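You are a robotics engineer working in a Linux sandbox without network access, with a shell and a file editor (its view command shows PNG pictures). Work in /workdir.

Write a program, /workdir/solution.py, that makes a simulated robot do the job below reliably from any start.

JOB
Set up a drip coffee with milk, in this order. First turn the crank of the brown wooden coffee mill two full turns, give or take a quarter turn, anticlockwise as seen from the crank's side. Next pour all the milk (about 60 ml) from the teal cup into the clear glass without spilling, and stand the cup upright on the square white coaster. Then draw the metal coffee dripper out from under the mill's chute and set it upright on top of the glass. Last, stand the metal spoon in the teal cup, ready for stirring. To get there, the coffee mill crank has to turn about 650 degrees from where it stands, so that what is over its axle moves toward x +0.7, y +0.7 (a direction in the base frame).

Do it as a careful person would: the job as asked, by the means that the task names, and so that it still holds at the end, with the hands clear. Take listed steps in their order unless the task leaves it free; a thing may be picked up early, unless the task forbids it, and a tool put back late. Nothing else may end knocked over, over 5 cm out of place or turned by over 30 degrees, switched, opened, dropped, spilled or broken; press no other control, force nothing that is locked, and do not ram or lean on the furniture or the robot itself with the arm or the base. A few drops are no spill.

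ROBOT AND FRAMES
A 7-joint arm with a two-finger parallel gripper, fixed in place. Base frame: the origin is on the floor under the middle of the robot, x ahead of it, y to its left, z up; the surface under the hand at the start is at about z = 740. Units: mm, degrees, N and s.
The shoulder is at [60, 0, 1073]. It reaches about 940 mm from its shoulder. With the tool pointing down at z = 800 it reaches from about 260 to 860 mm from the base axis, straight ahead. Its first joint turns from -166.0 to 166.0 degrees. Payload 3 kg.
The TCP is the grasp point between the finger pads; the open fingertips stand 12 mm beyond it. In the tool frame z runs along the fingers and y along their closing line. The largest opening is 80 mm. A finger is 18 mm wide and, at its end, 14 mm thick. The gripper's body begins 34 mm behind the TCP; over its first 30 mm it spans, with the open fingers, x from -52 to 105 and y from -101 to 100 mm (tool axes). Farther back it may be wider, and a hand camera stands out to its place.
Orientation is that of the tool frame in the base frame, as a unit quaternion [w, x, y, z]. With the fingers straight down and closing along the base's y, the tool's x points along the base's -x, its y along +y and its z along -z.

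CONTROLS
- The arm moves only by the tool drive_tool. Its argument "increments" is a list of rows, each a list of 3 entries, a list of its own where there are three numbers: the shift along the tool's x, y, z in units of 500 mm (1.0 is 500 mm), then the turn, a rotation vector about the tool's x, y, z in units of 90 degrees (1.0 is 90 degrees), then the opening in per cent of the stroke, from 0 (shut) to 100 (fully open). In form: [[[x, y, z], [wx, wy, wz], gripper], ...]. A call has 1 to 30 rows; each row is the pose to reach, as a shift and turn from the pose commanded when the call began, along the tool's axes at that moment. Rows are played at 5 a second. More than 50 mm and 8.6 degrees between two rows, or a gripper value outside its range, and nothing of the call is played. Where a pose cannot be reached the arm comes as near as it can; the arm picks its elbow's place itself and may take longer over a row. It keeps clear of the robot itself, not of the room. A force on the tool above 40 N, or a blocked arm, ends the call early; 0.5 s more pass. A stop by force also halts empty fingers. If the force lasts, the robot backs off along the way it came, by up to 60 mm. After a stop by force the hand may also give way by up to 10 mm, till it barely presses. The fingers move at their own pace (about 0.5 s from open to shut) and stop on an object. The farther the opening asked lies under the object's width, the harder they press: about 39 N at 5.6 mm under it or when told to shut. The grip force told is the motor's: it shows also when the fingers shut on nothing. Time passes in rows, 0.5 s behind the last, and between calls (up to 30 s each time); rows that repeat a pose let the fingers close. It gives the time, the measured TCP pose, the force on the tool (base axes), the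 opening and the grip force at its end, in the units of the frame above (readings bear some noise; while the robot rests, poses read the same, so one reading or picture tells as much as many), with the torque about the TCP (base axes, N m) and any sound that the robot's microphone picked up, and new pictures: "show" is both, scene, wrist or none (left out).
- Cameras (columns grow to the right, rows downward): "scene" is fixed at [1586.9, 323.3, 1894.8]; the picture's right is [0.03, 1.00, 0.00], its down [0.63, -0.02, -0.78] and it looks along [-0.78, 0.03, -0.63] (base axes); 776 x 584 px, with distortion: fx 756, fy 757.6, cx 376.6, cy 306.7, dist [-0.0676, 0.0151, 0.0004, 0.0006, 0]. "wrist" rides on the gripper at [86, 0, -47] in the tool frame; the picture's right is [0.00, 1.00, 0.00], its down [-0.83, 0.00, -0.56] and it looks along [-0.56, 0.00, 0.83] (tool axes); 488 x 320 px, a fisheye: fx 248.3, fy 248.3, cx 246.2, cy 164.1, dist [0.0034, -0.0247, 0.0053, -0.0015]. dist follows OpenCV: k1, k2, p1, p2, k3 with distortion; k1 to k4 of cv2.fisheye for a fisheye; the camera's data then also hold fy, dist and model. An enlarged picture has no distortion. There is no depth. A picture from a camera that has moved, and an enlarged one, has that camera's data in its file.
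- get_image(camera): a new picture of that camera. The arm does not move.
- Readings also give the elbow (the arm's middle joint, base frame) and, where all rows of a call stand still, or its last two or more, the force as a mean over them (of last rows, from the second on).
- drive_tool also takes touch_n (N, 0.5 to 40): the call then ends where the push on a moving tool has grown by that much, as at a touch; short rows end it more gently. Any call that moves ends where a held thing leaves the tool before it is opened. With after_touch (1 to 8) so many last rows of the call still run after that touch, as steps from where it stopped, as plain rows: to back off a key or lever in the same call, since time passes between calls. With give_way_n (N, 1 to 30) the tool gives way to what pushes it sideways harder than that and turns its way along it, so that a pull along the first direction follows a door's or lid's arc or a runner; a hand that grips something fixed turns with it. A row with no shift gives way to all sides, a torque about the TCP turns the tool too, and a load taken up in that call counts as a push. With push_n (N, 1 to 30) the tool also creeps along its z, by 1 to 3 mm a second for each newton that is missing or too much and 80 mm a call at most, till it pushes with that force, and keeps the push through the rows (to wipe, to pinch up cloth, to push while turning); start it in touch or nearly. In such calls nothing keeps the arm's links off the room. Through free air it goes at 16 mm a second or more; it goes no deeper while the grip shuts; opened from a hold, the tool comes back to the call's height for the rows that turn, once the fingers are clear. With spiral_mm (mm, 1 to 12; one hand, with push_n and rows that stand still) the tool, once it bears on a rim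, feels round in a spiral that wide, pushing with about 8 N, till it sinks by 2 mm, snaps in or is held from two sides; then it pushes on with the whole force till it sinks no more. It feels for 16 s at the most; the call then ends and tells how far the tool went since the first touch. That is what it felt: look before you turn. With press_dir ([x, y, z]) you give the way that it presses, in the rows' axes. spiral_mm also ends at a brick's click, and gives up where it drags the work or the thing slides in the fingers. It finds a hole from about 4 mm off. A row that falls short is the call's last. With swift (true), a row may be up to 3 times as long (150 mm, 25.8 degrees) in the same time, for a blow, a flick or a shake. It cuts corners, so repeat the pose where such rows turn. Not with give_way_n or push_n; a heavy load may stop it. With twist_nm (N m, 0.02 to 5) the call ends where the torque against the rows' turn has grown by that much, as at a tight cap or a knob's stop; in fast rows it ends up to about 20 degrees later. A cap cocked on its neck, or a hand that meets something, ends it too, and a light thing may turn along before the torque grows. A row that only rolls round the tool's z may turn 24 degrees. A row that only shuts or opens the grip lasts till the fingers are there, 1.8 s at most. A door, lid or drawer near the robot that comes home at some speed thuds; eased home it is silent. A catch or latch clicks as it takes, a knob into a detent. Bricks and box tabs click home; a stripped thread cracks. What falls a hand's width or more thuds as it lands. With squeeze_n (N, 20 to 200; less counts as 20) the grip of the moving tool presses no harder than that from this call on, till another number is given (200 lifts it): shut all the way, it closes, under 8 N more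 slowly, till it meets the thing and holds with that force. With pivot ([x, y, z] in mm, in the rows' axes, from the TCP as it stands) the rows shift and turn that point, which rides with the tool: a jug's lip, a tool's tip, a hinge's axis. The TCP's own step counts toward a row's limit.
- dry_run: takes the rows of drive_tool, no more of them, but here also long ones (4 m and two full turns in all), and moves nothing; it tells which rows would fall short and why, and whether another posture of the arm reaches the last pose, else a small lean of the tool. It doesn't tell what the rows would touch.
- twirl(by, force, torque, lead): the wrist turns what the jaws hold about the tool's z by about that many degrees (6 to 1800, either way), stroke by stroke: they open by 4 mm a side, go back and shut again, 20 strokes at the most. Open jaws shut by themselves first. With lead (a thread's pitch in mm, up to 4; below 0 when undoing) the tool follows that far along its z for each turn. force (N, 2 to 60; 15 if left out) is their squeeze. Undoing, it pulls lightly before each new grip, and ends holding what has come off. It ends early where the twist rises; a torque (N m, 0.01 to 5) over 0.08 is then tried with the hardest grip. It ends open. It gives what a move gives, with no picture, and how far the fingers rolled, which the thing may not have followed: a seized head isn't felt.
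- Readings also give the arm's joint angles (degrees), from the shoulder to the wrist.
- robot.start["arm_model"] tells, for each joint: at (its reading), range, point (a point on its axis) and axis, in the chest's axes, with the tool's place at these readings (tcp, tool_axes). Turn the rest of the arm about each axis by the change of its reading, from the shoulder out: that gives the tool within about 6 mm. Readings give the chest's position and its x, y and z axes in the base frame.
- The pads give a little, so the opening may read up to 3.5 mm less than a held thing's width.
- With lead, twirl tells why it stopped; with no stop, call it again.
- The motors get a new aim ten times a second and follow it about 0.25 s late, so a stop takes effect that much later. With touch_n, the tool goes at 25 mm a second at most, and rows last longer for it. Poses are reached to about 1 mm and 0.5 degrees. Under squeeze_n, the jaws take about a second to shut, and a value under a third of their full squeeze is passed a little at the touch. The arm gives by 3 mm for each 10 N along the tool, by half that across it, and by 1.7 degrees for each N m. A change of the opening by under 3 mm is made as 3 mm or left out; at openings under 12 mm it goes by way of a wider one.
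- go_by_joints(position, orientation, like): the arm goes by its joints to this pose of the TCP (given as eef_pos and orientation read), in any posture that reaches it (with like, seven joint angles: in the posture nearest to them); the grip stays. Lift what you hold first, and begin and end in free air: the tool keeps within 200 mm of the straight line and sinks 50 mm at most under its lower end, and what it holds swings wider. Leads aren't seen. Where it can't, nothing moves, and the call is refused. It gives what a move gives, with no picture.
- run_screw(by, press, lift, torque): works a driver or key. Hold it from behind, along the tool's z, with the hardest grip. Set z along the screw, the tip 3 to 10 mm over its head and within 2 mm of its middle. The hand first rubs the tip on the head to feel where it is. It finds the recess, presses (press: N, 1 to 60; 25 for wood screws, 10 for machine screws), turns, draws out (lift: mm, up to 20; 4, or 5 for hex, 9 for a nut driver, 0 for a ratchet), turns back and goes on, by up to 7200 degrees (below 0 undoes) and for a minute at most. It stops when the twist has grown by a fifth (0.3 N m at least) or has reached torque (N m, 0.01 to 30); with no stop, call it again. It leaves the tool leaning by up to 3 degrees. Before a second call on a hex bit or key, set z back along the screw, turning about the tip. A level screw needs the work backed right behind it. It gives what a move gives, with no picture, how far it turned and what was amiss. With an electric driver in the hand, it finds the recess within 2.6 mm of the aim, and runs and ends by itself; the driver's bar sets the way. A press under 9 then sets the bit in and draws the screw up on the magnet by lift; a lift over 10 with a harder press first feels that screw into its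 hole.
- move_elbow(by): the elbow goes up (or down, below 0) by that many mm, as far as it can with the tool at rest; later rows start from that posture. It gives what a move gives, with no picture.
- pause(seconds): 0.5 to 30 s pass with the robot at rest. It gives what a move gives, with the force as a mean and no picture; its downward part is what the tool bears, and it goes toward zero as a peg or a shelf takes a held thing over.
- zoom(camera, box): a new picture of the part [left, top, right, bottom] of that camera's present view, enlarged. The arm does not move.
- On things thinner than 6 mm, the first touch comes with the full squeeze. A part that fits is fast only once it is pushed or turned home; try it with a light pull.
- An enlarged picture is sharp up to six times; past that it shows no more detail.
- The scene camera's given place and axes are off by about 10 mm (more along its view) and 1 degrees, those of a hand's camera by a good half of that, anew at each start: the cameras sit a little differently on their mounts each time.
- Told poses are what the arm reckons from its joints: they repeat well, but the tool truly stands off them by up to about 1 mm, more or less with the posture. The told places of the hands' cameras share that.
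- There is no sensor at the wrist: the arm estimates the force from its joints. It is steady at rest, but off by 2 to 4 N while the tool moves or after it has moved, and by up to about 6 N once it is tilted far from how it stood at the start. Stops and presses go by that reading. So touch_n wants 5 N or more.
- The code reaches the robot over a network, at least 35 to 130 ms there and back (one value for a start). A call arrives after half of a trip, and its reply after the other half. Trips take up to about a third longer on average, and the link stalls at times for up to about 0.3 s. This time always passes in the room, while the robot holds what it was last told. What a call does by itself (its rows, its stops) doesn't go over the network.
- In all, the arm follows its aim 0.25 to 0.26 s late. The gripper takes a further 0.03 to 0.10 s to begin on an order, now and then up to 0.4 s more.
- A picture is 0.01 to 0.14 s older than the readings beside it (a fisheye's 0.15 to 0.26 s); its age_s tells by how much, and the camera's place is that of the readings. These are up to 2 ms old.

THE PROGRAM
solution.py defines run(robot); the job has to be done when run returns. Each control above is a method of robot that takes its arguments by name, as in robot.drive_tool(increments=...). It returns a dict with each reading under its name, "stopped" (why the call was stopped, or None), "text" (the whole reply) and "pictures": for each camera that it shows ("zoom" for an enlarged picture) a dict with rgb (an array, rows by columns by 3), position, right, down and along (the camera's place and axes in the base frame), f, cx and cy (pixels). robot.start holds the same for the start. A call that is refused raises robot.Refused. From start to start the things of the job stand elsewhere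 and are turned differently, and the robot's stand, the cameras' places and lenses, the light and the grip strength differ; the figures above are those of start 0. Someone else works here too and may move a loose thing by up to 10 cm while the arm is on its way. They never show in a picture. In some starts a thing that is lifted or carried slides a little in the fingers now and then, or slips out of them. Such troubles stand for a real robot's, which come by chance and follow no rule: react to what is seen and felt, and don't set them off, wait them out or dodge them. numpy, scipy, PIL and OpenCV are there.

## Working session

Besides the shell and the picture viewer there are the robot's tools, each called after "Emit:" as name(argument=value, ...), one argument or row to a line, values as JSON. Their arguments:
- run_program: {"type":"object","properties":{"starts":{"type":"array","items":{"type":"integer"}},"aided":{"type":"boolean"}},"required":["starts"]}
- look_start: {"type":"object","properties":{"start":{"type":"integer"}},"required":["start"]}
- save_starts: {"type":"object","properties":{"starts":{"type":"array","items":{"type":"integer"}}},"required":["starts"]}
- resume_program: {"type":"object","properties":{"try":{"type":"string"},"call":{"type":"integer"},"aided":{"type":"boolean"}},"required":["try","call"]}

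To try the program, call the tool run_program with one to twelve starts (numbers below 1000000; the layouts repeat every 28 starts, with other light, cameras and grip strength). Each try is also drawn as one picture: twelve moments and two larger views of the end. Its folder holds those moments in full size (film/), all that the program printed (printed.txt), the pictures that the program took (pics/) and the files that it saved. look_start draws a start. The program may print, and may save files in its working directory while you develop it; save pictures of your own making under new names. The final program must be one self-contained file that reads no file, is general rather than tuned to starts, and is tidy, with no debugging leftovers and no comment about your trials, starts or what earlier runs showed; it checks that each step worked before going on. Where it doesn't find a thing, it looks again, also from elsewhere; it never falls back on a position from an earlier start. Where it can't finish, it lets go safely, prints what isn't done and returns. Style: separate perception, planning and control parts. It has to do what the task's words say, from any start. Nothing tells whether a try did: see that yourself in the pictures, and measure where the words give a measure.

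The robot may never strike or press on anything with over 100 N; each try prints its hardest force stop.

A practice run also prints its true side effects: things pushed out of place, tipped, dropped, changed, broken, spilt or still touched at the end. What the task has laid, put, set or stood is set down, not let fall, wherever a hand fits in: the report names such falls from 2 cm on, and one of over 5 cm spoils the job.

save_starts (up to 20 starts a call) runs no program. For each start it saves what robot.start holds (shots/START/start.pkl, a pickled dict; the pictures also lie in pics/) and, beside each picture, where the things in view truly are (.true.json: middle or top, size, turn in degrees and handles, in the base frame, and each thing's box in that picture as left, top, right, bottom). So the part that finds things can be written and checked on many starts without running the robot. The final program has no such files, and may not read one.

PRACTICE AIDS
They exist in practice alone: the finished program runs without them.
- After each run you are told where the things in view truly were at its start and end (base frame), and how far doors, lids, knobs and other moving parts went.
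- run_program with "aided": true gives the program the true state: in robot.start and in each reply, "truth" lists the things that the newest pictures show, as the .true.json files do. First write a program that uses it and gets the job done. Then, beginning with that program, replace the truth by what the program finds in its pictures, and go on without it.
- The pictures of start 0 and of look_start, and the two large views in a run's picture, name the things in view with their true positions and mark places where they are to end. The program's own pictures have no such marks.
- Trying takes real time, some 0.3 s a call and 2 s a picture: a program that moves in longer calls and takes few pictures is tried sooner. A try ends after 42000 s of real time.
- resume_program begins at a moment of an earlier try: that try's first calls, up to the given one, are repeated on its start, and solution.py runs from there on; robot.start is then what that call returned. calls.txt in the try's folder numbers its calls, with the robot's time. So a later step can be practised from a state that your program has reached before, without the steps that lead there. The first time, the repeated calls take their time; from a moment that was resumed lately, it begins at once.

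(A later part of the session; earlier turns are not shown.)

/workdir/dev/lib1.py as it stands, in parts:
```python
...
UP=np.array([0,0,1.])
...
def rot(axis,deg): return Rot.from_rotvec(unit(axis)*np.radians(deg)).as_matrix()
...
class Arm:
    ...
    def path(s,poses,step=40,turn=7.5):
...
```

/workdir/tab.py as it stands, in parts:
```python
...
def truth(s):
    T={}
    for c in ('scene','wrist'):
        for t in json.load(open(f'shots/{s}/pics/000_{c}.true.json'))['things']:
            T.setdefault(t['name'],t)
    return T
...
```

```bash
cd /workdir; ls; ls dev runs; cat dev/lib1.py
```

```text
dev
pics
runs
shots
solution.py
start0
tab.py
dev:
C.npy
cam0.py
crank_search.py
cs2.py
cs3.py
cs4.py
explore1.py
explore2.py
explore3.py
geo1.py
geo2.py
geo3.py
geo4.py
geo5.py
lib0.py
lib1.py
mont.py
nulltest.py
t_crank.py

runs:
003_start4
004_start0
005_start6
006_start6
007_start6
008_start8
009_start8
import numpy as np, pickle, cv2
from scipy.spatial.transform import Rotation as Rot
UP=np.array([0,0,1.])
def unit(v):
    v=np.asarray(v,float); return v/np.linalg.norm(v)
def quat2R(q): return Rot.from_quat([q[1],q[2],q[3],q[0]]).as_matrix()
def R2quat(R):
    x,y,z,w=Rot.from_matrix(R).as_quat(); return [float(w),float(x),float(y),float(z)]
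def frame(z,x):
    z=unit(z); x=np.asarray(x,float); x=unit(x-z*(x@z)); return np.column_stack([x,np.cross(z,x),z])
def rot(axis,deg): return Rot.from_rotvec(unit(axis)*np.radians(deg)).as_matrix()
def heading(deg): return np.array([np.cos(np.radians(deg)),np.sin(np.radians(deg)),0])
class Kin:
    def __init__(s,start):
        m=start['arm_model']; C=np.array(start['chest axes']).T; c=np.array(start['chest position'])
        s.q0=np.radians(m['at']); s.lim=np.radians(m['range']); s.pt=np.array(m['point'])@C.T+c
        s.ax=np.array([unit(C@a) for a in m['axis']]); s.tcp=C@m['tcp']+c
        U,_,Vt=np.linalg.svd(C@np.array(m['tool_axes']).T); s.R=U@Vt
        s.K=np.array([np.cross(np.eye(3),a) for a in s.ax])
    def fk(s,q):
        q=np.atleast_2d(q); n=len(q); R=np.tile(np.eye(3),(n,1,1)); t=np.zeros((n,3)); P=np.empty((n,7,3)); A=np.empty((n,7,3))
        for j in range(7):
            P[:,j]=R@s.pt[j]+t; A[:,j]=R@s.ax[j]; d=(q[:,j]-s.q0[j])[:,None,None]
            R=R@(np.eye(3)+np.sin(d)*s.K[j]+(1-np.cos(d))*(s.K[j]@s.K[j])); t=P[:,j]-R@s.pt[j]
        return R@s.tcp+t,R@s.R,P,A
    def ik(s,p,R,q,iters=30,home=None):
        q=np.array(np.atleast_2d(q),float)
        for i in range(iters):
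            p1,R1,P,A=s.fk(q)
            e=np.c_[(p-p1)/400,Rot.from_matrix(R@R1.transpose(0,2,1)).as_rotvec()]
            J=np.concatenate([np.cross(A,p1[:,None]-P)/400,A],2)
            Ji=J@np.linalg.inv(J.transpose(0,2,1)@J+1e-3*np.eye(6))
            dq=(Ji@e[...,None])[...,0]
            if home is not None and i<iters-5:
                g=home(q); dq+=g-(Ji@(J.transpose(0,2,1)@g[...,None]))[...,0]
            dq/=np.maximum(1,np.abs(dq).max(1)/.4)[:,None]
            q=np.clip(q+dq,s.lim[:,0],s.lim[:,1])
        return q,np.linalg.norm(e,axis=1)*400
    def best(s,p,R):
        rng=np.random.default_rng(0); q=np.radians([np.degrees(np.arctan2(p[1],p[0])),0,0,110,0,70,-45])+rng.normal(size=(24,7))*[.4,.3,.3,.3,.8,.4,1.2]
        mid=s.lim.mean(1); half=(s.lim[:,1]-s.lim[:,0])/2
        q,e=s.ik(p,R,np.clip(q,*s.lim.T),60,lambda q:-.3*((q-mid)/half)**5-.2*q*[0,0,1,0,0,0,0])
        c=(((q-mid)/half)**6).sum(1)+.3*q[:,2]**2+e
        return np.degrees(q[c.argmin()]),e[c.argmin()]
class Arm:
    def __init__(s,robot):
        s.r=robot; s.take(robot.start); s.sync(); s.grip=100.0 if robot.start['width']>75 else 0.0; s.log=[]
        s.kin=Kin(robot.start) if 'arm_model' in robot.start else None
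    def sync(s): s.cp,s.cR=s.p,s.R
    def take(s,rep):
        s.rep=rep; s.p=np.array(rep['eef_pos'],float); s.R=quat2R(rep['orientation']); s.q=np.array(rep['joint angles'])
        return rep
    def path(s,poses,step=40,turn=7.5):
        out=[]; p,R=s.cp,s.cR
        for p2,R2 in poses:
            p2=np.asarray(p2,float)
            rv=Rot.from_matrix(R.T@R2).as_rotvec()
            n=max(1,int(np.ceil(max(np.linalg.norm(p2-p)/step,np.degrees(np.linalg.norm(rv))/turn))))
            for i in range(1,n+1): out.append((p+(p2-p)*i/n,R@Rot.from_rotvec(rv*i/n).as_matrix()))
            p,R=p2,R2
        return out
    def rows(s,pts):
        return [[(s.cR.T@(p-s.cp)/500).tolist(),(np.degrees(Rot.from_matrix(s.cR.T@R).as_rotvec())/90).tolist(),s.grip] for p,R in pts]
    def say(s,tag=''):
        rep=s.rep
        print(tag,'t',rep['t'],'at',s.p,'err',np.round(s.p-s.cp,1),'%.1f'%np.degrees(Rot.from_matrix(s.R.T@s.cR).magnitude()),'q',np.round(s.q).astype(int),'F',rep['wrist_force'],'T',rep['ft_torque'],'w',rep['width'],rep['finger_force'])
    def move(s,*poses,step=40,turn=7.5,tag='',**kw):
        pts=s.path(poses,step,turn)
        while pts:
            n=min(20 if turn>5 else 30,len(pts))
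            rep=s.take(s.r.drive_tool(increments=s.rows(pts[:n]),**kw)); s.cp,s.cR=pts[n-1]; pts=pts[n:]
            extra=[l for l in rep['text'].split('\n') if not l.startswith(('joints allow','mean force')) and l.split(':')[0] not in ('t','eef_pos','orientation','wrist_force','ft_torque','width','finger_force','joint angles','elbow','chest position','chest axes')]
            if extra: print('   TEXT',extra)
            if rep['stopped'] or np.linalg.norm(s.p-s.cp)>12: s.say('STOP '+tag); s.sync(); return rep
        if tag is not None: s.say(tag)
        return rep
    def jaw(s,mm,**kw):
        s.grip=mm/.8; return s.move((s.cp,s.cR),(s.cp,s.cR),tag='jaw',**kw)
    def joints(s,p,R,like=None):
        if like is None: like,e=s.kin.best(p,R)
        s.take(s.r.go_by_joints(position=[float(x) for x in p],orientation=R2quat(R),like=[float(x) for x in like])); s.cp,s.cR=np.array(p),R; s.say('joints %s'%np.round(like))
    def pic(s,cam='wrist',box=None):
        rep=s.r.zoom(camera=cam,box=box) if box else s.r.get_image(camera=cam)
        s.log.append(dict(rep)); s.log[-1]['pose']=(s.p,s.R,s.q); return rep
    def scene_zoom(s,X,w=100):
        sc=s.r.start['pictures']['scene']; d=np.asarray(X)-sc['position']
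        c=np.array([sc['cx']+sc['f']*(d@sc['right'])/(d@sc['along']),sc['cy']+sc['f']*(d@sc['down'])/(d@sc['along'])]); c=np.clip(c,[w*4/3,w],[775-w*4/3,583-w])
        return s.pic('scene',[int(c[0]-w*4/3),int(c[1]-w),int(c[0]+w*4/3),int(c[1]+w)])
    def save(s,name='log.pkl'): pickle.dump(s.log,open(name,'wb'))
CAM_P=np.array([86,0,-48.])
def look_pose(target,dist,azim,elev):
    h=heading(azim); along=h*np.cos(np.radians(elev))-UP*np.sin(np.radians(elev)); right=np.cross(UP,h)
    e=np.radians(elev+34.2); z=h*np.cos(e)-UP*np.sin(e); R=np.column_stack([np.cross(right,z),right,z])
    return np.asarray(target,float)-along*dist-R@CAM_P,R
def things(rep): return {t['name']:t for t in rep['truth']}
```

```bash
cd /workdir; cat dev/cam0.py; cat dev/t_crank.py; cat dev/crank_search.py; cat tab.py
```

```text
import numpy as np, cv2
from scipy.spatial.transform import Rotation as Rot
from scipy.optimize import least_squares
class View:
    def __init__(s,pic,mount=None):
        s.rgb=pic['rgb']; s.h,s.w=s.rgb.shape[:2]
        s.p0=np.array(pic['position'],float)
        M=np.column_stack([pic['right'],pic['down'],pic['along']]); U,_,Vt=np.linalg.svd(M); s.R0=U@Vt
        s.f=np.array([pic['f'],pic.get('fy',pic['f'])]); s.c=np.array([pic['cx'],pic['cy']])
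        s.model=pic.get('model'); s.dist=pic.get('dist'); s.set(np.zeros(6) if mount is None else mount)
    def set(s,m):
        s.p=s.p0+s.R0@m[:3]; s.R=s.R0@Rot.from_rotvec(m[3:6]).as_matrix()
    def project(s,X):
        Y=(np.asarray(X,float)-s.p)@s.R
        if s.model=='fisheye':
            r=np.hypot(Y[...,0],Y[...,1])+1e-9; t=np.arctan2(r,Y[...,2]); k=s.dist; t2=t*t
            xy=Y[...,:2]*(t*(1+t2*(k[0]+t2*(k[1]+t2*(k[2]+t2*k[3]))))/r)[...,None]
        else:
            xy=Y[...,:2]/Y[...,2:]
            if s.model=='radial':
                k1,k2,p1,p2,k3=s.dist; x,y=xy[...,0],xy[...,1]; r2=x*x+y*y; g=1+r2*(k1+r2*(k2+r2*k3))
                xy=np.stack([x*g+2*p1*x*y+p2*(r2+2*x*x),y*g+p1*(r2+2*y*y)+2*p2*x*y],-1)
        return xy*s.f+s.c
    def local(s,uv):
        uv=np.asarray(uv,float).reshape(-1,1,2); K=np.array([[s.f[0],0,s.c[0]],[0,s.f[1],s.c[1]],[0,0,1]])
        if s.model=='fisheye': xy=cv2.fisheye.undistortPoints(uv,K,np.array(s.dist))
        else: xy=cv2.undistortPoints(uv,K,np.array(s.dist) if s.model else None)
        d=np.c_[xy.reshape(-1,2),np.ones(len(xy))]; return d/np.linalg.norm(d,axis=1)[:,None]
    def rays(s,uv): return s.local(uv)@s.R.T
    def on_z(s,uv,z):
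        d=s.rays(uv); return s.p+d*((z-s.p[2])/d[:,2])[:,None]
def tri(obs):
    A=np.zeros((3,3)); b=np.zeros(3)
    for v,uv in obs:
        d=v.rays([uv])[0]; P=np.eye(3)-np.outer(d,d); A+=P; b+=P@v.p
    X=np.linalg.solve(A,b); return X,[np.round(v.project(X)-uv,1) for v,uv in obs]
def calibrate(views):
    sift=cv2.SIFT_create(contrastThreshold=0.02,enable_precise_upscale=True); F=[]
    for v in views:
        k,d=sift.detectAndCompute(cv2.cvtColor(v.rgb,cv2.COLOR_RGB2GRAY),None); F.append((v.local([x.pt for x in k]),d))
    I=[];J=[];A=[];B=[]
    for i in range(len(views)):
        for j in range(i):
            if np.linalg.norm(views[i].p0-views[j].p0)<20: continue
            for m,n in cv2.BFMatcher().knnMatch(F[i][1],F[j][1],k=2):
                if m.distance<0.8*n.distance: I.append(i);J.append(j);A.append(F[i][0][m.queryIdx]);B.append(F[j][0][m.trainIdx])
    I,J,A,B=map(np.array,(I,J,A,B))
    def res(m):
        for v in views: v.set(m)
        P=np.array([v.p for v in views]); R=np.array([v.R for v in views])
        a=np.einsum('nij,nj->ni',R[I],A); b=np.einsum('nij,nj->ni',R[J],B); t=P[J]-P[I]; t/=np.linalg.norm(t,axis=1)[:,None]
        na,nb=np.cross(t,a),np.cross(t,b)
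        return (na*b).sum(1)/np.sqrt((na**2).sum(1)+(nb**2).sum(1))*400
    m=np.zeros(6); keep=np.abs(res(m))<12
    for sc in (3,1,.4):
        r=least_squares(lambda m:np.r_[res(m)[keep],m[:3]/5*.3,m[3:]/.01*.3],m,loss='cauchy',f_scale=sc,x_scale=[1,1,1,.002,.002,.002]); m=r.x
    e=res(m); cov=np.linalg.inv(r.jac.T@r.jac)*.4**2
    print(len(I),keep.sum(),(abs(e)<1).sum(),np.median(abs(e[abs(e)<2])),'m',np.round(m[:3],2),np.round(np.degrees(m[3:]),3),'sd',np.round(np.sqrt(np.diag(cov))*[1,1,1,57,57,57],2))
    return m
STROKES=[(0,45,72,27,25,1),(45,70,68,43,32,1),(70,90,63,43,32,1),(90,110,60,40,32,1),(110,185,48,54,34,0),(185,230,60,15,28,1),(230,295,75,10,22,1),(295,360,50,50,20,0)]
def run(robot):
    a=Arm(robot); T=things(robot.start)
    d=T['coffee dripper']; A=rot(UP,d['yaw']); H=np.array(d['centre'])*[1,1,0]+A@[0,15,0]+A@[0,1.5,2]
    def M(*X): return H+A@X
    def orient(theta,phi):
        d=np.array([0,np.sin(np.radians(phi)),-np.cos(np.radians(phi))]); z=d*np.cos(np.radians(theta))+np.array([1,0,0])*np.sin(np.radians(theta))
        return A@frame(z,[1,0,0])
    def pose(an,ph,th):
        R=orient(th,ph); return M(-111,-5+55*np.sin(np.radians(an)),882+55*np.cos(np.radians(an)))-R[:,2],R
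    p,R=pose(70,52,33); back=-A@[0,np.sin(np.radians(52)),-np.cos(np.radians(52))]
    pre=p+back*70
    a.move((a.p*[1,1,0]+UP*1150,a.R))
    a.joints(pre*[1,1,0]+UP*1120,R)
    a.jaw(36)
    a.move((pre,R))
    a.move((p,R),step=15,touch_n=8)
    an=70; end=755
    while an<end:
        a0,a1,p0,p1,th,g=[s for s in STROKES if s[0]<=an%360<s[1]][0]
        off=an-an%360; stop=min(end,a1+off); ph=lambda x:p0+(p1-p0)*(x-off-a0)/(a1-a0)
        a.move(pose(an,ph(an),th),tag=None); F0=np.array(a.rep['wrist_force'])
        a.grip=0 if g else 22.5/.8
        a.move((a.cp,a.cR),(a.cp,a.cR),tag=None,squeeze_n=20); F1=np.array(a.rep['wrist_force']); w=a.rep['width']
        a.move(*[pose(x,ph(x),th) for x in np.linspace(an,stop,int((stop-an)/5)+2)[1:]],tag=None); F2=np.array(a.rep['wrist_force']); T2=np.array(a.rep['ft_torque']); w2=a.rep['width']
        a.grip=36/.8; a.move((a.cp,a.cR),tag=None); F3=np.array(a.rep['wrist_force']); T3=np.array(a.rep['ft_torque'])
        an=stop
        t=things(a.pic('wrist')); c=t.get('coffee mill crank',{})
        print(an,'true',c.get('now'),c.get('pivot'),c.get('axis'),'w',w,w2,'dF grip',np.round(A.T@(F1-F0),1),'end',np.round(A.T@(F2-F3),1),np.round(A.T@(T2-T3),2),'q',np.round(a.q).astype(int))
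    a.move((a.cp+back*70,a.cR)); a.take(robot.pause(seconds=2))
    a.save()
import numpy as np, itertools
from lib0 import rot,unit,frame
def sbox(P,lo,hi):
    lo,hi=np.array(lo,float),np.array(hi,float); q=np.abs(P-(lo+hi)/2)-(hi-lo)/2
    return np.linalg.norm(np.maximum(q,0),axis=-1)+np.minimum(q.max(-1),0)
def scyl(P,x,y,r,z0,z1):
    a=np.hypot(P[...,0]-x,P[...,1]-y)-r; b=np.abs(P[...,2]-(z0+z1)/2)-(z1-z0)/2
    return np.hypot(np.maximum(a,0),np.maximum(b,0))+np.minimum(np.maximum(a,b),0)
def scone(P):
    r=np.hypot(P[...,0],P[...,1]); a=(r-(22+(P[...,2]-905)*23/52))*.91; b=np.abs(P[...,2]-931)-26
    return np.hypot(np.maximum(a,0),np.maximum(b,0))+np.minimum(np.maximum(a,b),0)
def static(P):
    return dict(table=P[...,2]-740,base=sbox(P,(-70,-65,740),(70,70,752)),wall=sbox(P,(-70,48,740),(70,70,875)),head=sbox(P,(-50,-45,865),(50,45,905)),hopper=scone(P),
      drip=scyl(P,0,-15,32,752,812),axle=sbox(P,(-76,-9,878),(-50,-1,886)),pot=scyl(P,-70,115,42,740,820),
      knit=scyl(P,-310,45,101,858,913),needles=scyl(P,-310,45,68,858,932),guide=sbox(P,(-228,33,900),(-213,58,965)),gear=sbox(P,(-340,-88,856),(-280,-45,904)),kcr=sbox(P,(-322,-125,870),(-298,-80,936)),leg=scyl(P,-241,-24,14,740,860))
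def surf(lo,hi,st=8):
    ax=[np.linspace(a,b,max(2,int(np.ceil((b-a)/st))+1)) for a,b in zip(lo,hi)]
    G=np.stack(np.meshgrid(*ax,indexing='ij'),-1).reshape(-1,3)
    return G[((G==lo)|(G==hi)).any(1)]
def cyl(r,z0,z1,st=10):
    return np.array([[r*np.cos(t),r*np.sin(t),z] for t in np.linspace(0,2*np.pi,24,endpoint=False) for z in np.arange(z0,z1+1,st)])
camR=np.array([[-.8278,0,-.5611],[0,1,0],[-.5611,0,.8278]]).T
HAND=np.vstack([surf((-20,-101,-100),(20,101,-36),10),surf((-52,-21,-84),(-30,21,-38)),surf((-14,-14,-26),(14,14,0),7)@camR.T+[86,0,-48],np.linspace((25,0,-88),(88,0,-56),8),cyl(44,-167,-107),cyl(52,-255,-175),surf((-32,40,-145),(32,88,-108),12),surf((-32,-88,-145),(32,-40,-108),12)])
FING=np.vstack([surf((-9,9,-10),(9,24,12),6),surf((-9,-24,-10),(9,-9,12),6),surf((-11,9,-34),(11,36,-14),8),surf((-11,-36,-34),(11,-9,-14),8)])
PTS=np.vstack([HAND,FING])
def orient(theta,phi,psi,side):
    d=np.array([0,np.sin(np.radians(phi)),-np.cos(np.radians(phi))]); z=d*np.cos(np.radians(theta))+np.array([1,0,0])*np.sin(np.radians(theta))
    return frame(z,[side,0,0])@rot([0,0,1],psi)
def clear(a,R,u=-110,detail=False):
    s,c=np.sin(np.radians(a)),np.cos(np.radians(a)); k=np.array([u,-5+55*s,882+55*c]); P=k+PTS@R.T
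    D=static(P); Q=P-[0,-5,882]; Q=np.c_[Q[:,0],Q[:,1]*s+Q[:,2]*c,Q[:,1]*c-Q[:,2]*s]
    D['arm']=sbox(Q,(-81,-8,-8),(-75,63,8))
    D={n:d.min() for n,d in D.items()}
    return sorted((round(d),n) for n,d in D.items())[:3] if detail else min(D.values())
if __name__=='__main__':
    A=np.arange(0,360,30)
    grid=[(th,ph,ps,sd) for sd,ths in((1,range(15,61,5)),(-1,range(-15,46,7))) for th in ths for ph in range(-30,91,15) for ps in (-30,-15,0,15,30)]
    C=np.array([[clear(a,orient(*g)) for a in A] for g in grid])
    np.save('C.npy',C); G=np.array(grid)
    for name,sel in (('psi0',G[:,2]==0),('all',G[:,2]<99)):
        idx=np.where(sel)[0]; o=idx[np.argsort(-C[idx].min(1))[:5]]
        print(name); [print(grid[i],np.round(C[i]).astype(int)) for i in o]
        for sd in (1,-1):
            idx=np.where(sel&(G[:,3]==sd))[0]
            print([(int(a),grid[idx[C[idx,j].argmax()]][:3],round(C[idx,j].max())) for j,a in enumerate(A)])
import pickle, json,sys,numpy as np
def truth(s):
    T={}
    for c in ('scene','wrist'):
        for t in json.load(open(f'shots/{s}/pics/000_{c}.true.json'))['things']:
            T.setdefault(t['name'],t)
    return T
if __name__=='__main__':
  for s in range(40):
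    d=pickle.load(open(f'shots/{s}/start.pkl','rb'))
    T=truth(s)
    p=d['pictures']['scene']
    g=lambda n: T[n]['centre'][:2] if n in T else None
    cr=T.get('coffee mill crank',{})
    print(s,'eef',np.round(d['eef_pos']).astype(int),'cam',np.round(p['position']).astype(int),round(p['f']),'drip',g('coffee dripper'),T.get('coffee dripper',{}).get('yaw'),'now',cr.get('now'),'cup',g('tooth mug'),'gl',g('glass'),'co',g('blank coaster'),'sp',g('spoon'),T.get('spoon',{}).get('yaw'))
```

View /workdir/start0/pics/000_scene.png

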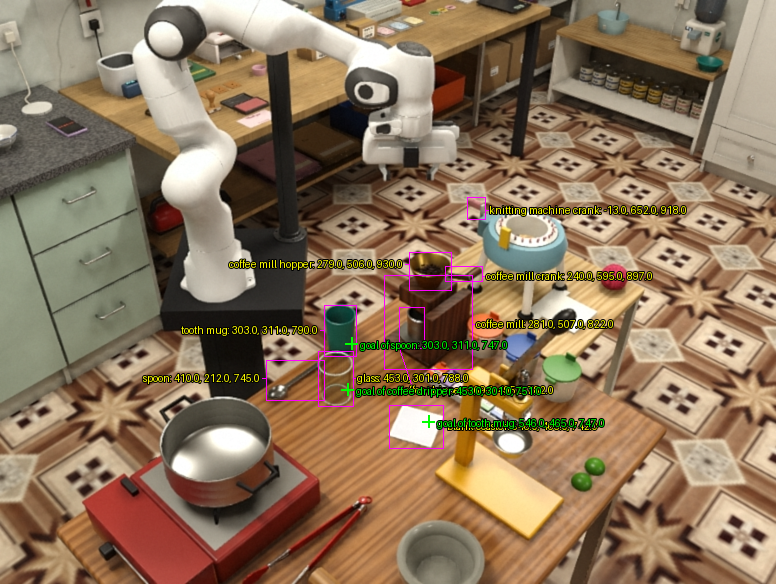

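```bash
cd /workdir; cat > dev/tab2.py <<'E'
import sys; sys.path.insert(0,'/workdir'); sys.path.insert(0,'/workdir/dev')
from tab import *
from lib1 import *
for s in range(28):
    d=pickle.load(open(f'shots/{s}/start.pkl','rb')); T=truth(s)
    D=T['coffee dripper']; A=rot(UP,D['yaw']); H=np.array(D['centre'])*[1,1,0]+A@[0,15,0]
    m=lambda X: np.round(A.T@(np.array(X,float)-H)).astype(int)[:2].tolist()
    g=lambda n: (m(T[n]['centre']),int(np.hypot(T[n]['centre'][0]-60,T[n]['centre'][1]))) if n in T else None
    print(s,'yaw',D['yaw'],'sh',m([60,0,0]),'cam',m(d['pictures']['scene']['position']),int(d['pictures']['scene']['position'][2]),'cup',g('tooth mug'),'gl',g('glass'),'co',g('blank coaster'),T['blank coaster']['yaw']-D['yaw'],'sp',g('spoon'),'eef',m(d['eef_pos']),int(d['eef_pos'][2]))
print(json.dumps(json.load(open('shots/0/pics/000_scene.true.json')))[:3500])
E
python dev/tab2.py
```

```text
0 yaw -45.0 sh [202, -513] cam [1053, 795] 1894 cup ([154, -121], 394) gl ([267, -22], 495) co ([217, 160], 672) 23.0 sp ([300, -115], 409) eef [-79, -136] 1089
1 yaw -135.0 sh [68, -412] cam [719, 249] 1443 cup ([307, 74], 542) gl ([135, -34], 384) co ([217, 188], 618) 55.0 sp ([301, -115], 377) eef [-98, -29] 1149
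2 yaw -45.0 sh [153, -562] cam [1103, 213] 1724 cup ([413, 53], 667) gl ([198, 88], 652) co ([355, 193], 781) 6.0 sp ([301, -115], 471) eef [500, -267] 1112
3 yaw -45.0 sh [52, -513] cam [690, 242] 1506 cup ([385, 34], 640) gl ([245, 46], 590) co ([287, 162], 714) 116.0 sp ([300, -115], 468) eef [336, -285] 1165
4 yaw -135.0 sh [18, -362] cam [789, 218] 1330 cup ([377, 45], 543) gl ([210, 202], 596) co ([183, 14], 410) 124.0 sp ([301, -115], 375) eef [-107, 21] 1160
5 yaw -45.0 sh [103, -512] cam [997, 301] 1715 cup ([405, 129], 708) gl ([195, -35], 486) co ([238, 172], 696) -68.0 sp ([301, -115], 443) eef [460, -182] 1151
6 yaw -45.0 sh [202, -513] cam [747, 219] 1466 cup ([375, -35], 508) gl ([238, 36], 549) co ([206, 199], 712) -98.0 sp ([300, -115], 409) eef [391, -216] 1131
7 yaw -45.0 sh [252, -463] cam [902, 242] 1839 cup ([325, 39], 506) gl ([143, -38], 438) co ([313, 193], 658) 15.0 sp ([300, -115], 350) eef [272, -35] 1117
8 yaw -45.0 sh [103, -512] cam [-749, -402] 1693 cup ([327, -28], 533) gl ([216, 97], 619) co ([395, 103], 681) 179.0 sp ([301, -115], 443) eef [365, -206] 1089
9 yaw -45.0 sh [252, -512] cam [1295, 583] 1927 cup ([310, 34], 549) gl ([235, 167], 679) co ([363, 213], 733) -100.0 sp ([300, -114], 400) eef [-96, -191] 1096
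10 yaw -45.0 sh [153, -412] cam [671, 197] 1551 cup ([243, 117], 536) gl ([142, 3], 415) co ([381, 68], 531) -100.0 sp ([301, -115], 332) eef [-149, 39] 1122
11 yaw -45.0 sh [153, -513] cam [679, 298] 1548 cup ([411, 20], 591) gl ([204, 140], 654) co ([342, 170], 708) 215.0 sp ([300, -115], 423) eef [438, -291] 1108
12 yaw -45.0 sh [152, -463] cam [764, 317] 1456 cup ([317, -32], 461) gl ([178, 6], 469) co ([401, 127], 640) 78.0 sp ([299, -115], 377) eef [-125, -162] 1145
13 yaw -45.0 sh [103, -512] cam [725, 439] 1386 cup ([377, -40], 546) gl ([205, 78], 599) co ([354, 160], 717) 64.0 sp ([300, -114], 444) eef [504, -217] 1103
14 yaw -45.0 sh [152, -463] cam [741, 251] 1489 cup ([406, 40], 563) gl ([216, 106], 572) co ([344, 173], 663) 109.0 sp ([299, -115], 377) eef [156, -57] 1120
15 yaw -45.0 sh [153, -562] cam [1114, 170] 1601 cup ([172, 116], 678) gl ([188, -39], 524) co ([300, 170], 747) 150.0 sp ([301, -115], 471) eef [-121, -291] 1070
16 yaw -45.0 sh [52, -562] cam [718, 304] 1416 cup ([383, 88], 728) gl ([195, -8], 572) co ([245, 182], 768) 221.0 sp ([301, -115], 511) eef [47, -121] 1083
17 yaw -45.0 sh [252, -563] cam [692, 18] 1560 cup ([374, 22], 597) gl ([219, 78], 642) co ([198, 199], 763) 95.0 sp ([300, -115], 450) eef [-34, -162] 1170
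18 yaw -45.0 sh [53, -463] cam [835, 248] 1408 cup ([223, 146], 631) gl ([180, 9], 488) co ([407, 136], 695) 98.0 sp ([301, -115], 426) eef [-95, 44] 1091
19 yaw -45.0 sh [153, -412] cam [-403, -452] 1408 cup ([171, -45], 368) gl ([246, 165], 584) co ([410, 78], 554) -10.0 sp ([301, -115], 332) eef [308, -95] 1103
20 yaw -45.0 sh [103, -512] cam [713, 199] 1567 cup ([180, 112], 628) gl ([311, 162], 705) co ([414, 114], 699) 102.0 sp ([300, -114], 444) eef [436, -239] 1067
21 yaw -45.0 sh [103, -563] cam [774, 262] 1436 cup ([388, 3], 633) gl ([183, 134], 701) co ([320, 179], 772) -118.0 sp ([300, -115], 489) eef [55, -219] 1167
22 yaw -45.0 sh [103, -512] cam [820, 153] 1892 cup ([348, 30], 595) gl ([238, -16], 514) co ([283, 182], 716) 70.0 sp ([301, -115], 443) eef [202, -205] 1161
23 yaw -45.0 sh [153, -513] cam [573, 332] 1474 cup ([163, -51], 461) gl ([309, 56], 590) co ([200, 150], 664) 92.0 sp ([300, -115], 423) eef [114, -72] 1099
24 yaw -45.0 sh [103, -563] cam [894, 98] 1866 cup ([136, -72], 491) gl ([315, 191], 783) co ([394, 51], 679) -69.0 sp ([300, -115], 489) eef [234, -253] 1147
25 yaw -45.0 sh [103, -563] cam [-535, -192] 1366 cup ([405, 13], 650) gl ([265, 11], 596) co ([321, 166], 761) 191.0 sp ([300, -115], 489) eef [155, -134] 1155
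26 yaw -45.0 sh [202, -513] cam [718, 221] 1453 cup ([370, 123], 657) gl ([219, -43], 469) co ([251, 136], 650) 219.0 sp ([300, -115], 409) eef [4, -45] 1172
27 yaw -45.0 sh [103, -413] cam [593, 297] 1473 cup ([351, 25], 503) gl ([217, -33], 397) co ([193, 131], 551) -64.0 sp ([300, -115], 357) eef [29, 104] 1074
{"time_s": 0.0, "things": [{"name": "coffee mill crank", "centre": [240.0, 595.0, 897.0], "handles": [[240.0, 611.0, 901.0]], "moves": "turns", "axis": [-0.71, 0.71, 0.0], "pivot": [226.0, 552.0, 882.0], "now": 70.0, "shut_open": [0.0, 360.0], "box": [445, 266, 482, 281]}, {"name": "tooth mug", "centre": [303.0, 311.0, 790.0], "size": [70.0, 67.0, 100.0], "yaw": 88.0, "tilt": 0, "foot_top_z": [740.0, 840.0], "box": [324, 305, 356, 356]}, {"name": "glass", "centre": [453.0, 301.0, 788.0], "size": [72.0, 68.0, 95.0], "yaw": 113.0, "tilt": 0, "foot_top_z": [740.0, 835.0], "box": [318, 351, 353, 406]}, {"name": "blank coaster", "centre": [546.0, 465.0, 742.0], "size": [90.0, 90.0, 4.0], "yaw": -22.0, "tilt": 0, "foot_top_z": [740.0, 744.0], "box": [389, 405, 443, 448]}, {"name": "coffee dripper", "centre": [269.0, 495.0, 782.0], "size": [100.0, 100.0, 60.0], "yaw": -45.0, "tilt": 0, "foot_top_z": [752.0, 812.0], "box": [399, 307, 424, 348]}, {"name": "spoon", "centre": [410.0, 212.0, 745.0], "size": [160.0, 34.0, 10.0], "yaw": -45.0, "tilt": 0, "foot_top_z": [740.0, 750.0], "box": [266, 360, 324, 400]}, {"name": "coffee mill hopper", "centre": [279.0, 506.0, 930.0], "moves": "turns", "axis": [0.0, 0.0, 1.0], "pivot": [279.0, 506.0, 906.0], "now": 0.0, "shut_open": [0.0, 5.0], "box": [409, 252, 451, 290]}, {"name": "knitting machine crank", "centre": [-13.0, 652.0, 918.0], "handles": [[-18.0, 647.0, 924.0]], "moves": "turns", "axis": [-0.71, -0.71, 0.0], "pivot": [1.0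, 666.0, 880.0], "now": 0.0, "shut_open": [0.0, 360.0], "box": [467, 197, 485, 219]}, {"name": "knitting machine needle four", "centre": [96.0, 695.0, 915.0], "moves": "slides", "axis": [0.0, 0.0, 1.0], "now": -0.0, "shut_open": [0.0, 24.0]}, {"name": "knitting machine needle five", "centre": [113.0, 699.0, 915.0], "moves": "slides", "axis": [0.0, 0.0, 1.0], "now": -0.0, "shut_open": [0.0, 24.0]}, {"name": "knitting machine needle three", "centre": [78.0, 696.0, 915.0], "moves": "slides", "axis": [0.0, 0.0, 1.0], "now": -0.0, "shut_open": [0.0, 24.0]}, {"name": "knitting machine needle six", "centre": [129.0, 707.0, 915.0], "moves": "slides", "axis": [0.0, 0.0, 1.0], "now": -0.0, "shut_open": [0.0, 24.0]}, {"name": "knitting machine needle two", "centre": [62.0, 702.0, 915.0], "moves": "slides", "axis": [0.0, 0.0, 1.0], "now": -0.0, "shut_open": [0.0, 24.0]}, {"name": "knitting machine needle seven", "centre": [141.0, 720.0, 915.0], "moves": "slides", "axis": [0.0, 0.0, 1.0], "now": -0.0, "shut_open": [0.0, 24.0]}, {"name": "knitting machine needle one", "centre": [48.0, 713.0, 915.0], "moves": "slides", "axis": [0.0, 0.0, 1.0], "now": -0.0, "shut_open": [0.0, 24.0]}, {"name": "coffee mill", "centre": [281.0, 507.0, 822.0], "size": [140.0, 135.0, 165.0], "yaw": -45.0, "tilt": 0, "foot_top_z": [740.0, 905.0], "box": [384, 275, 472, 369]}]}
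```

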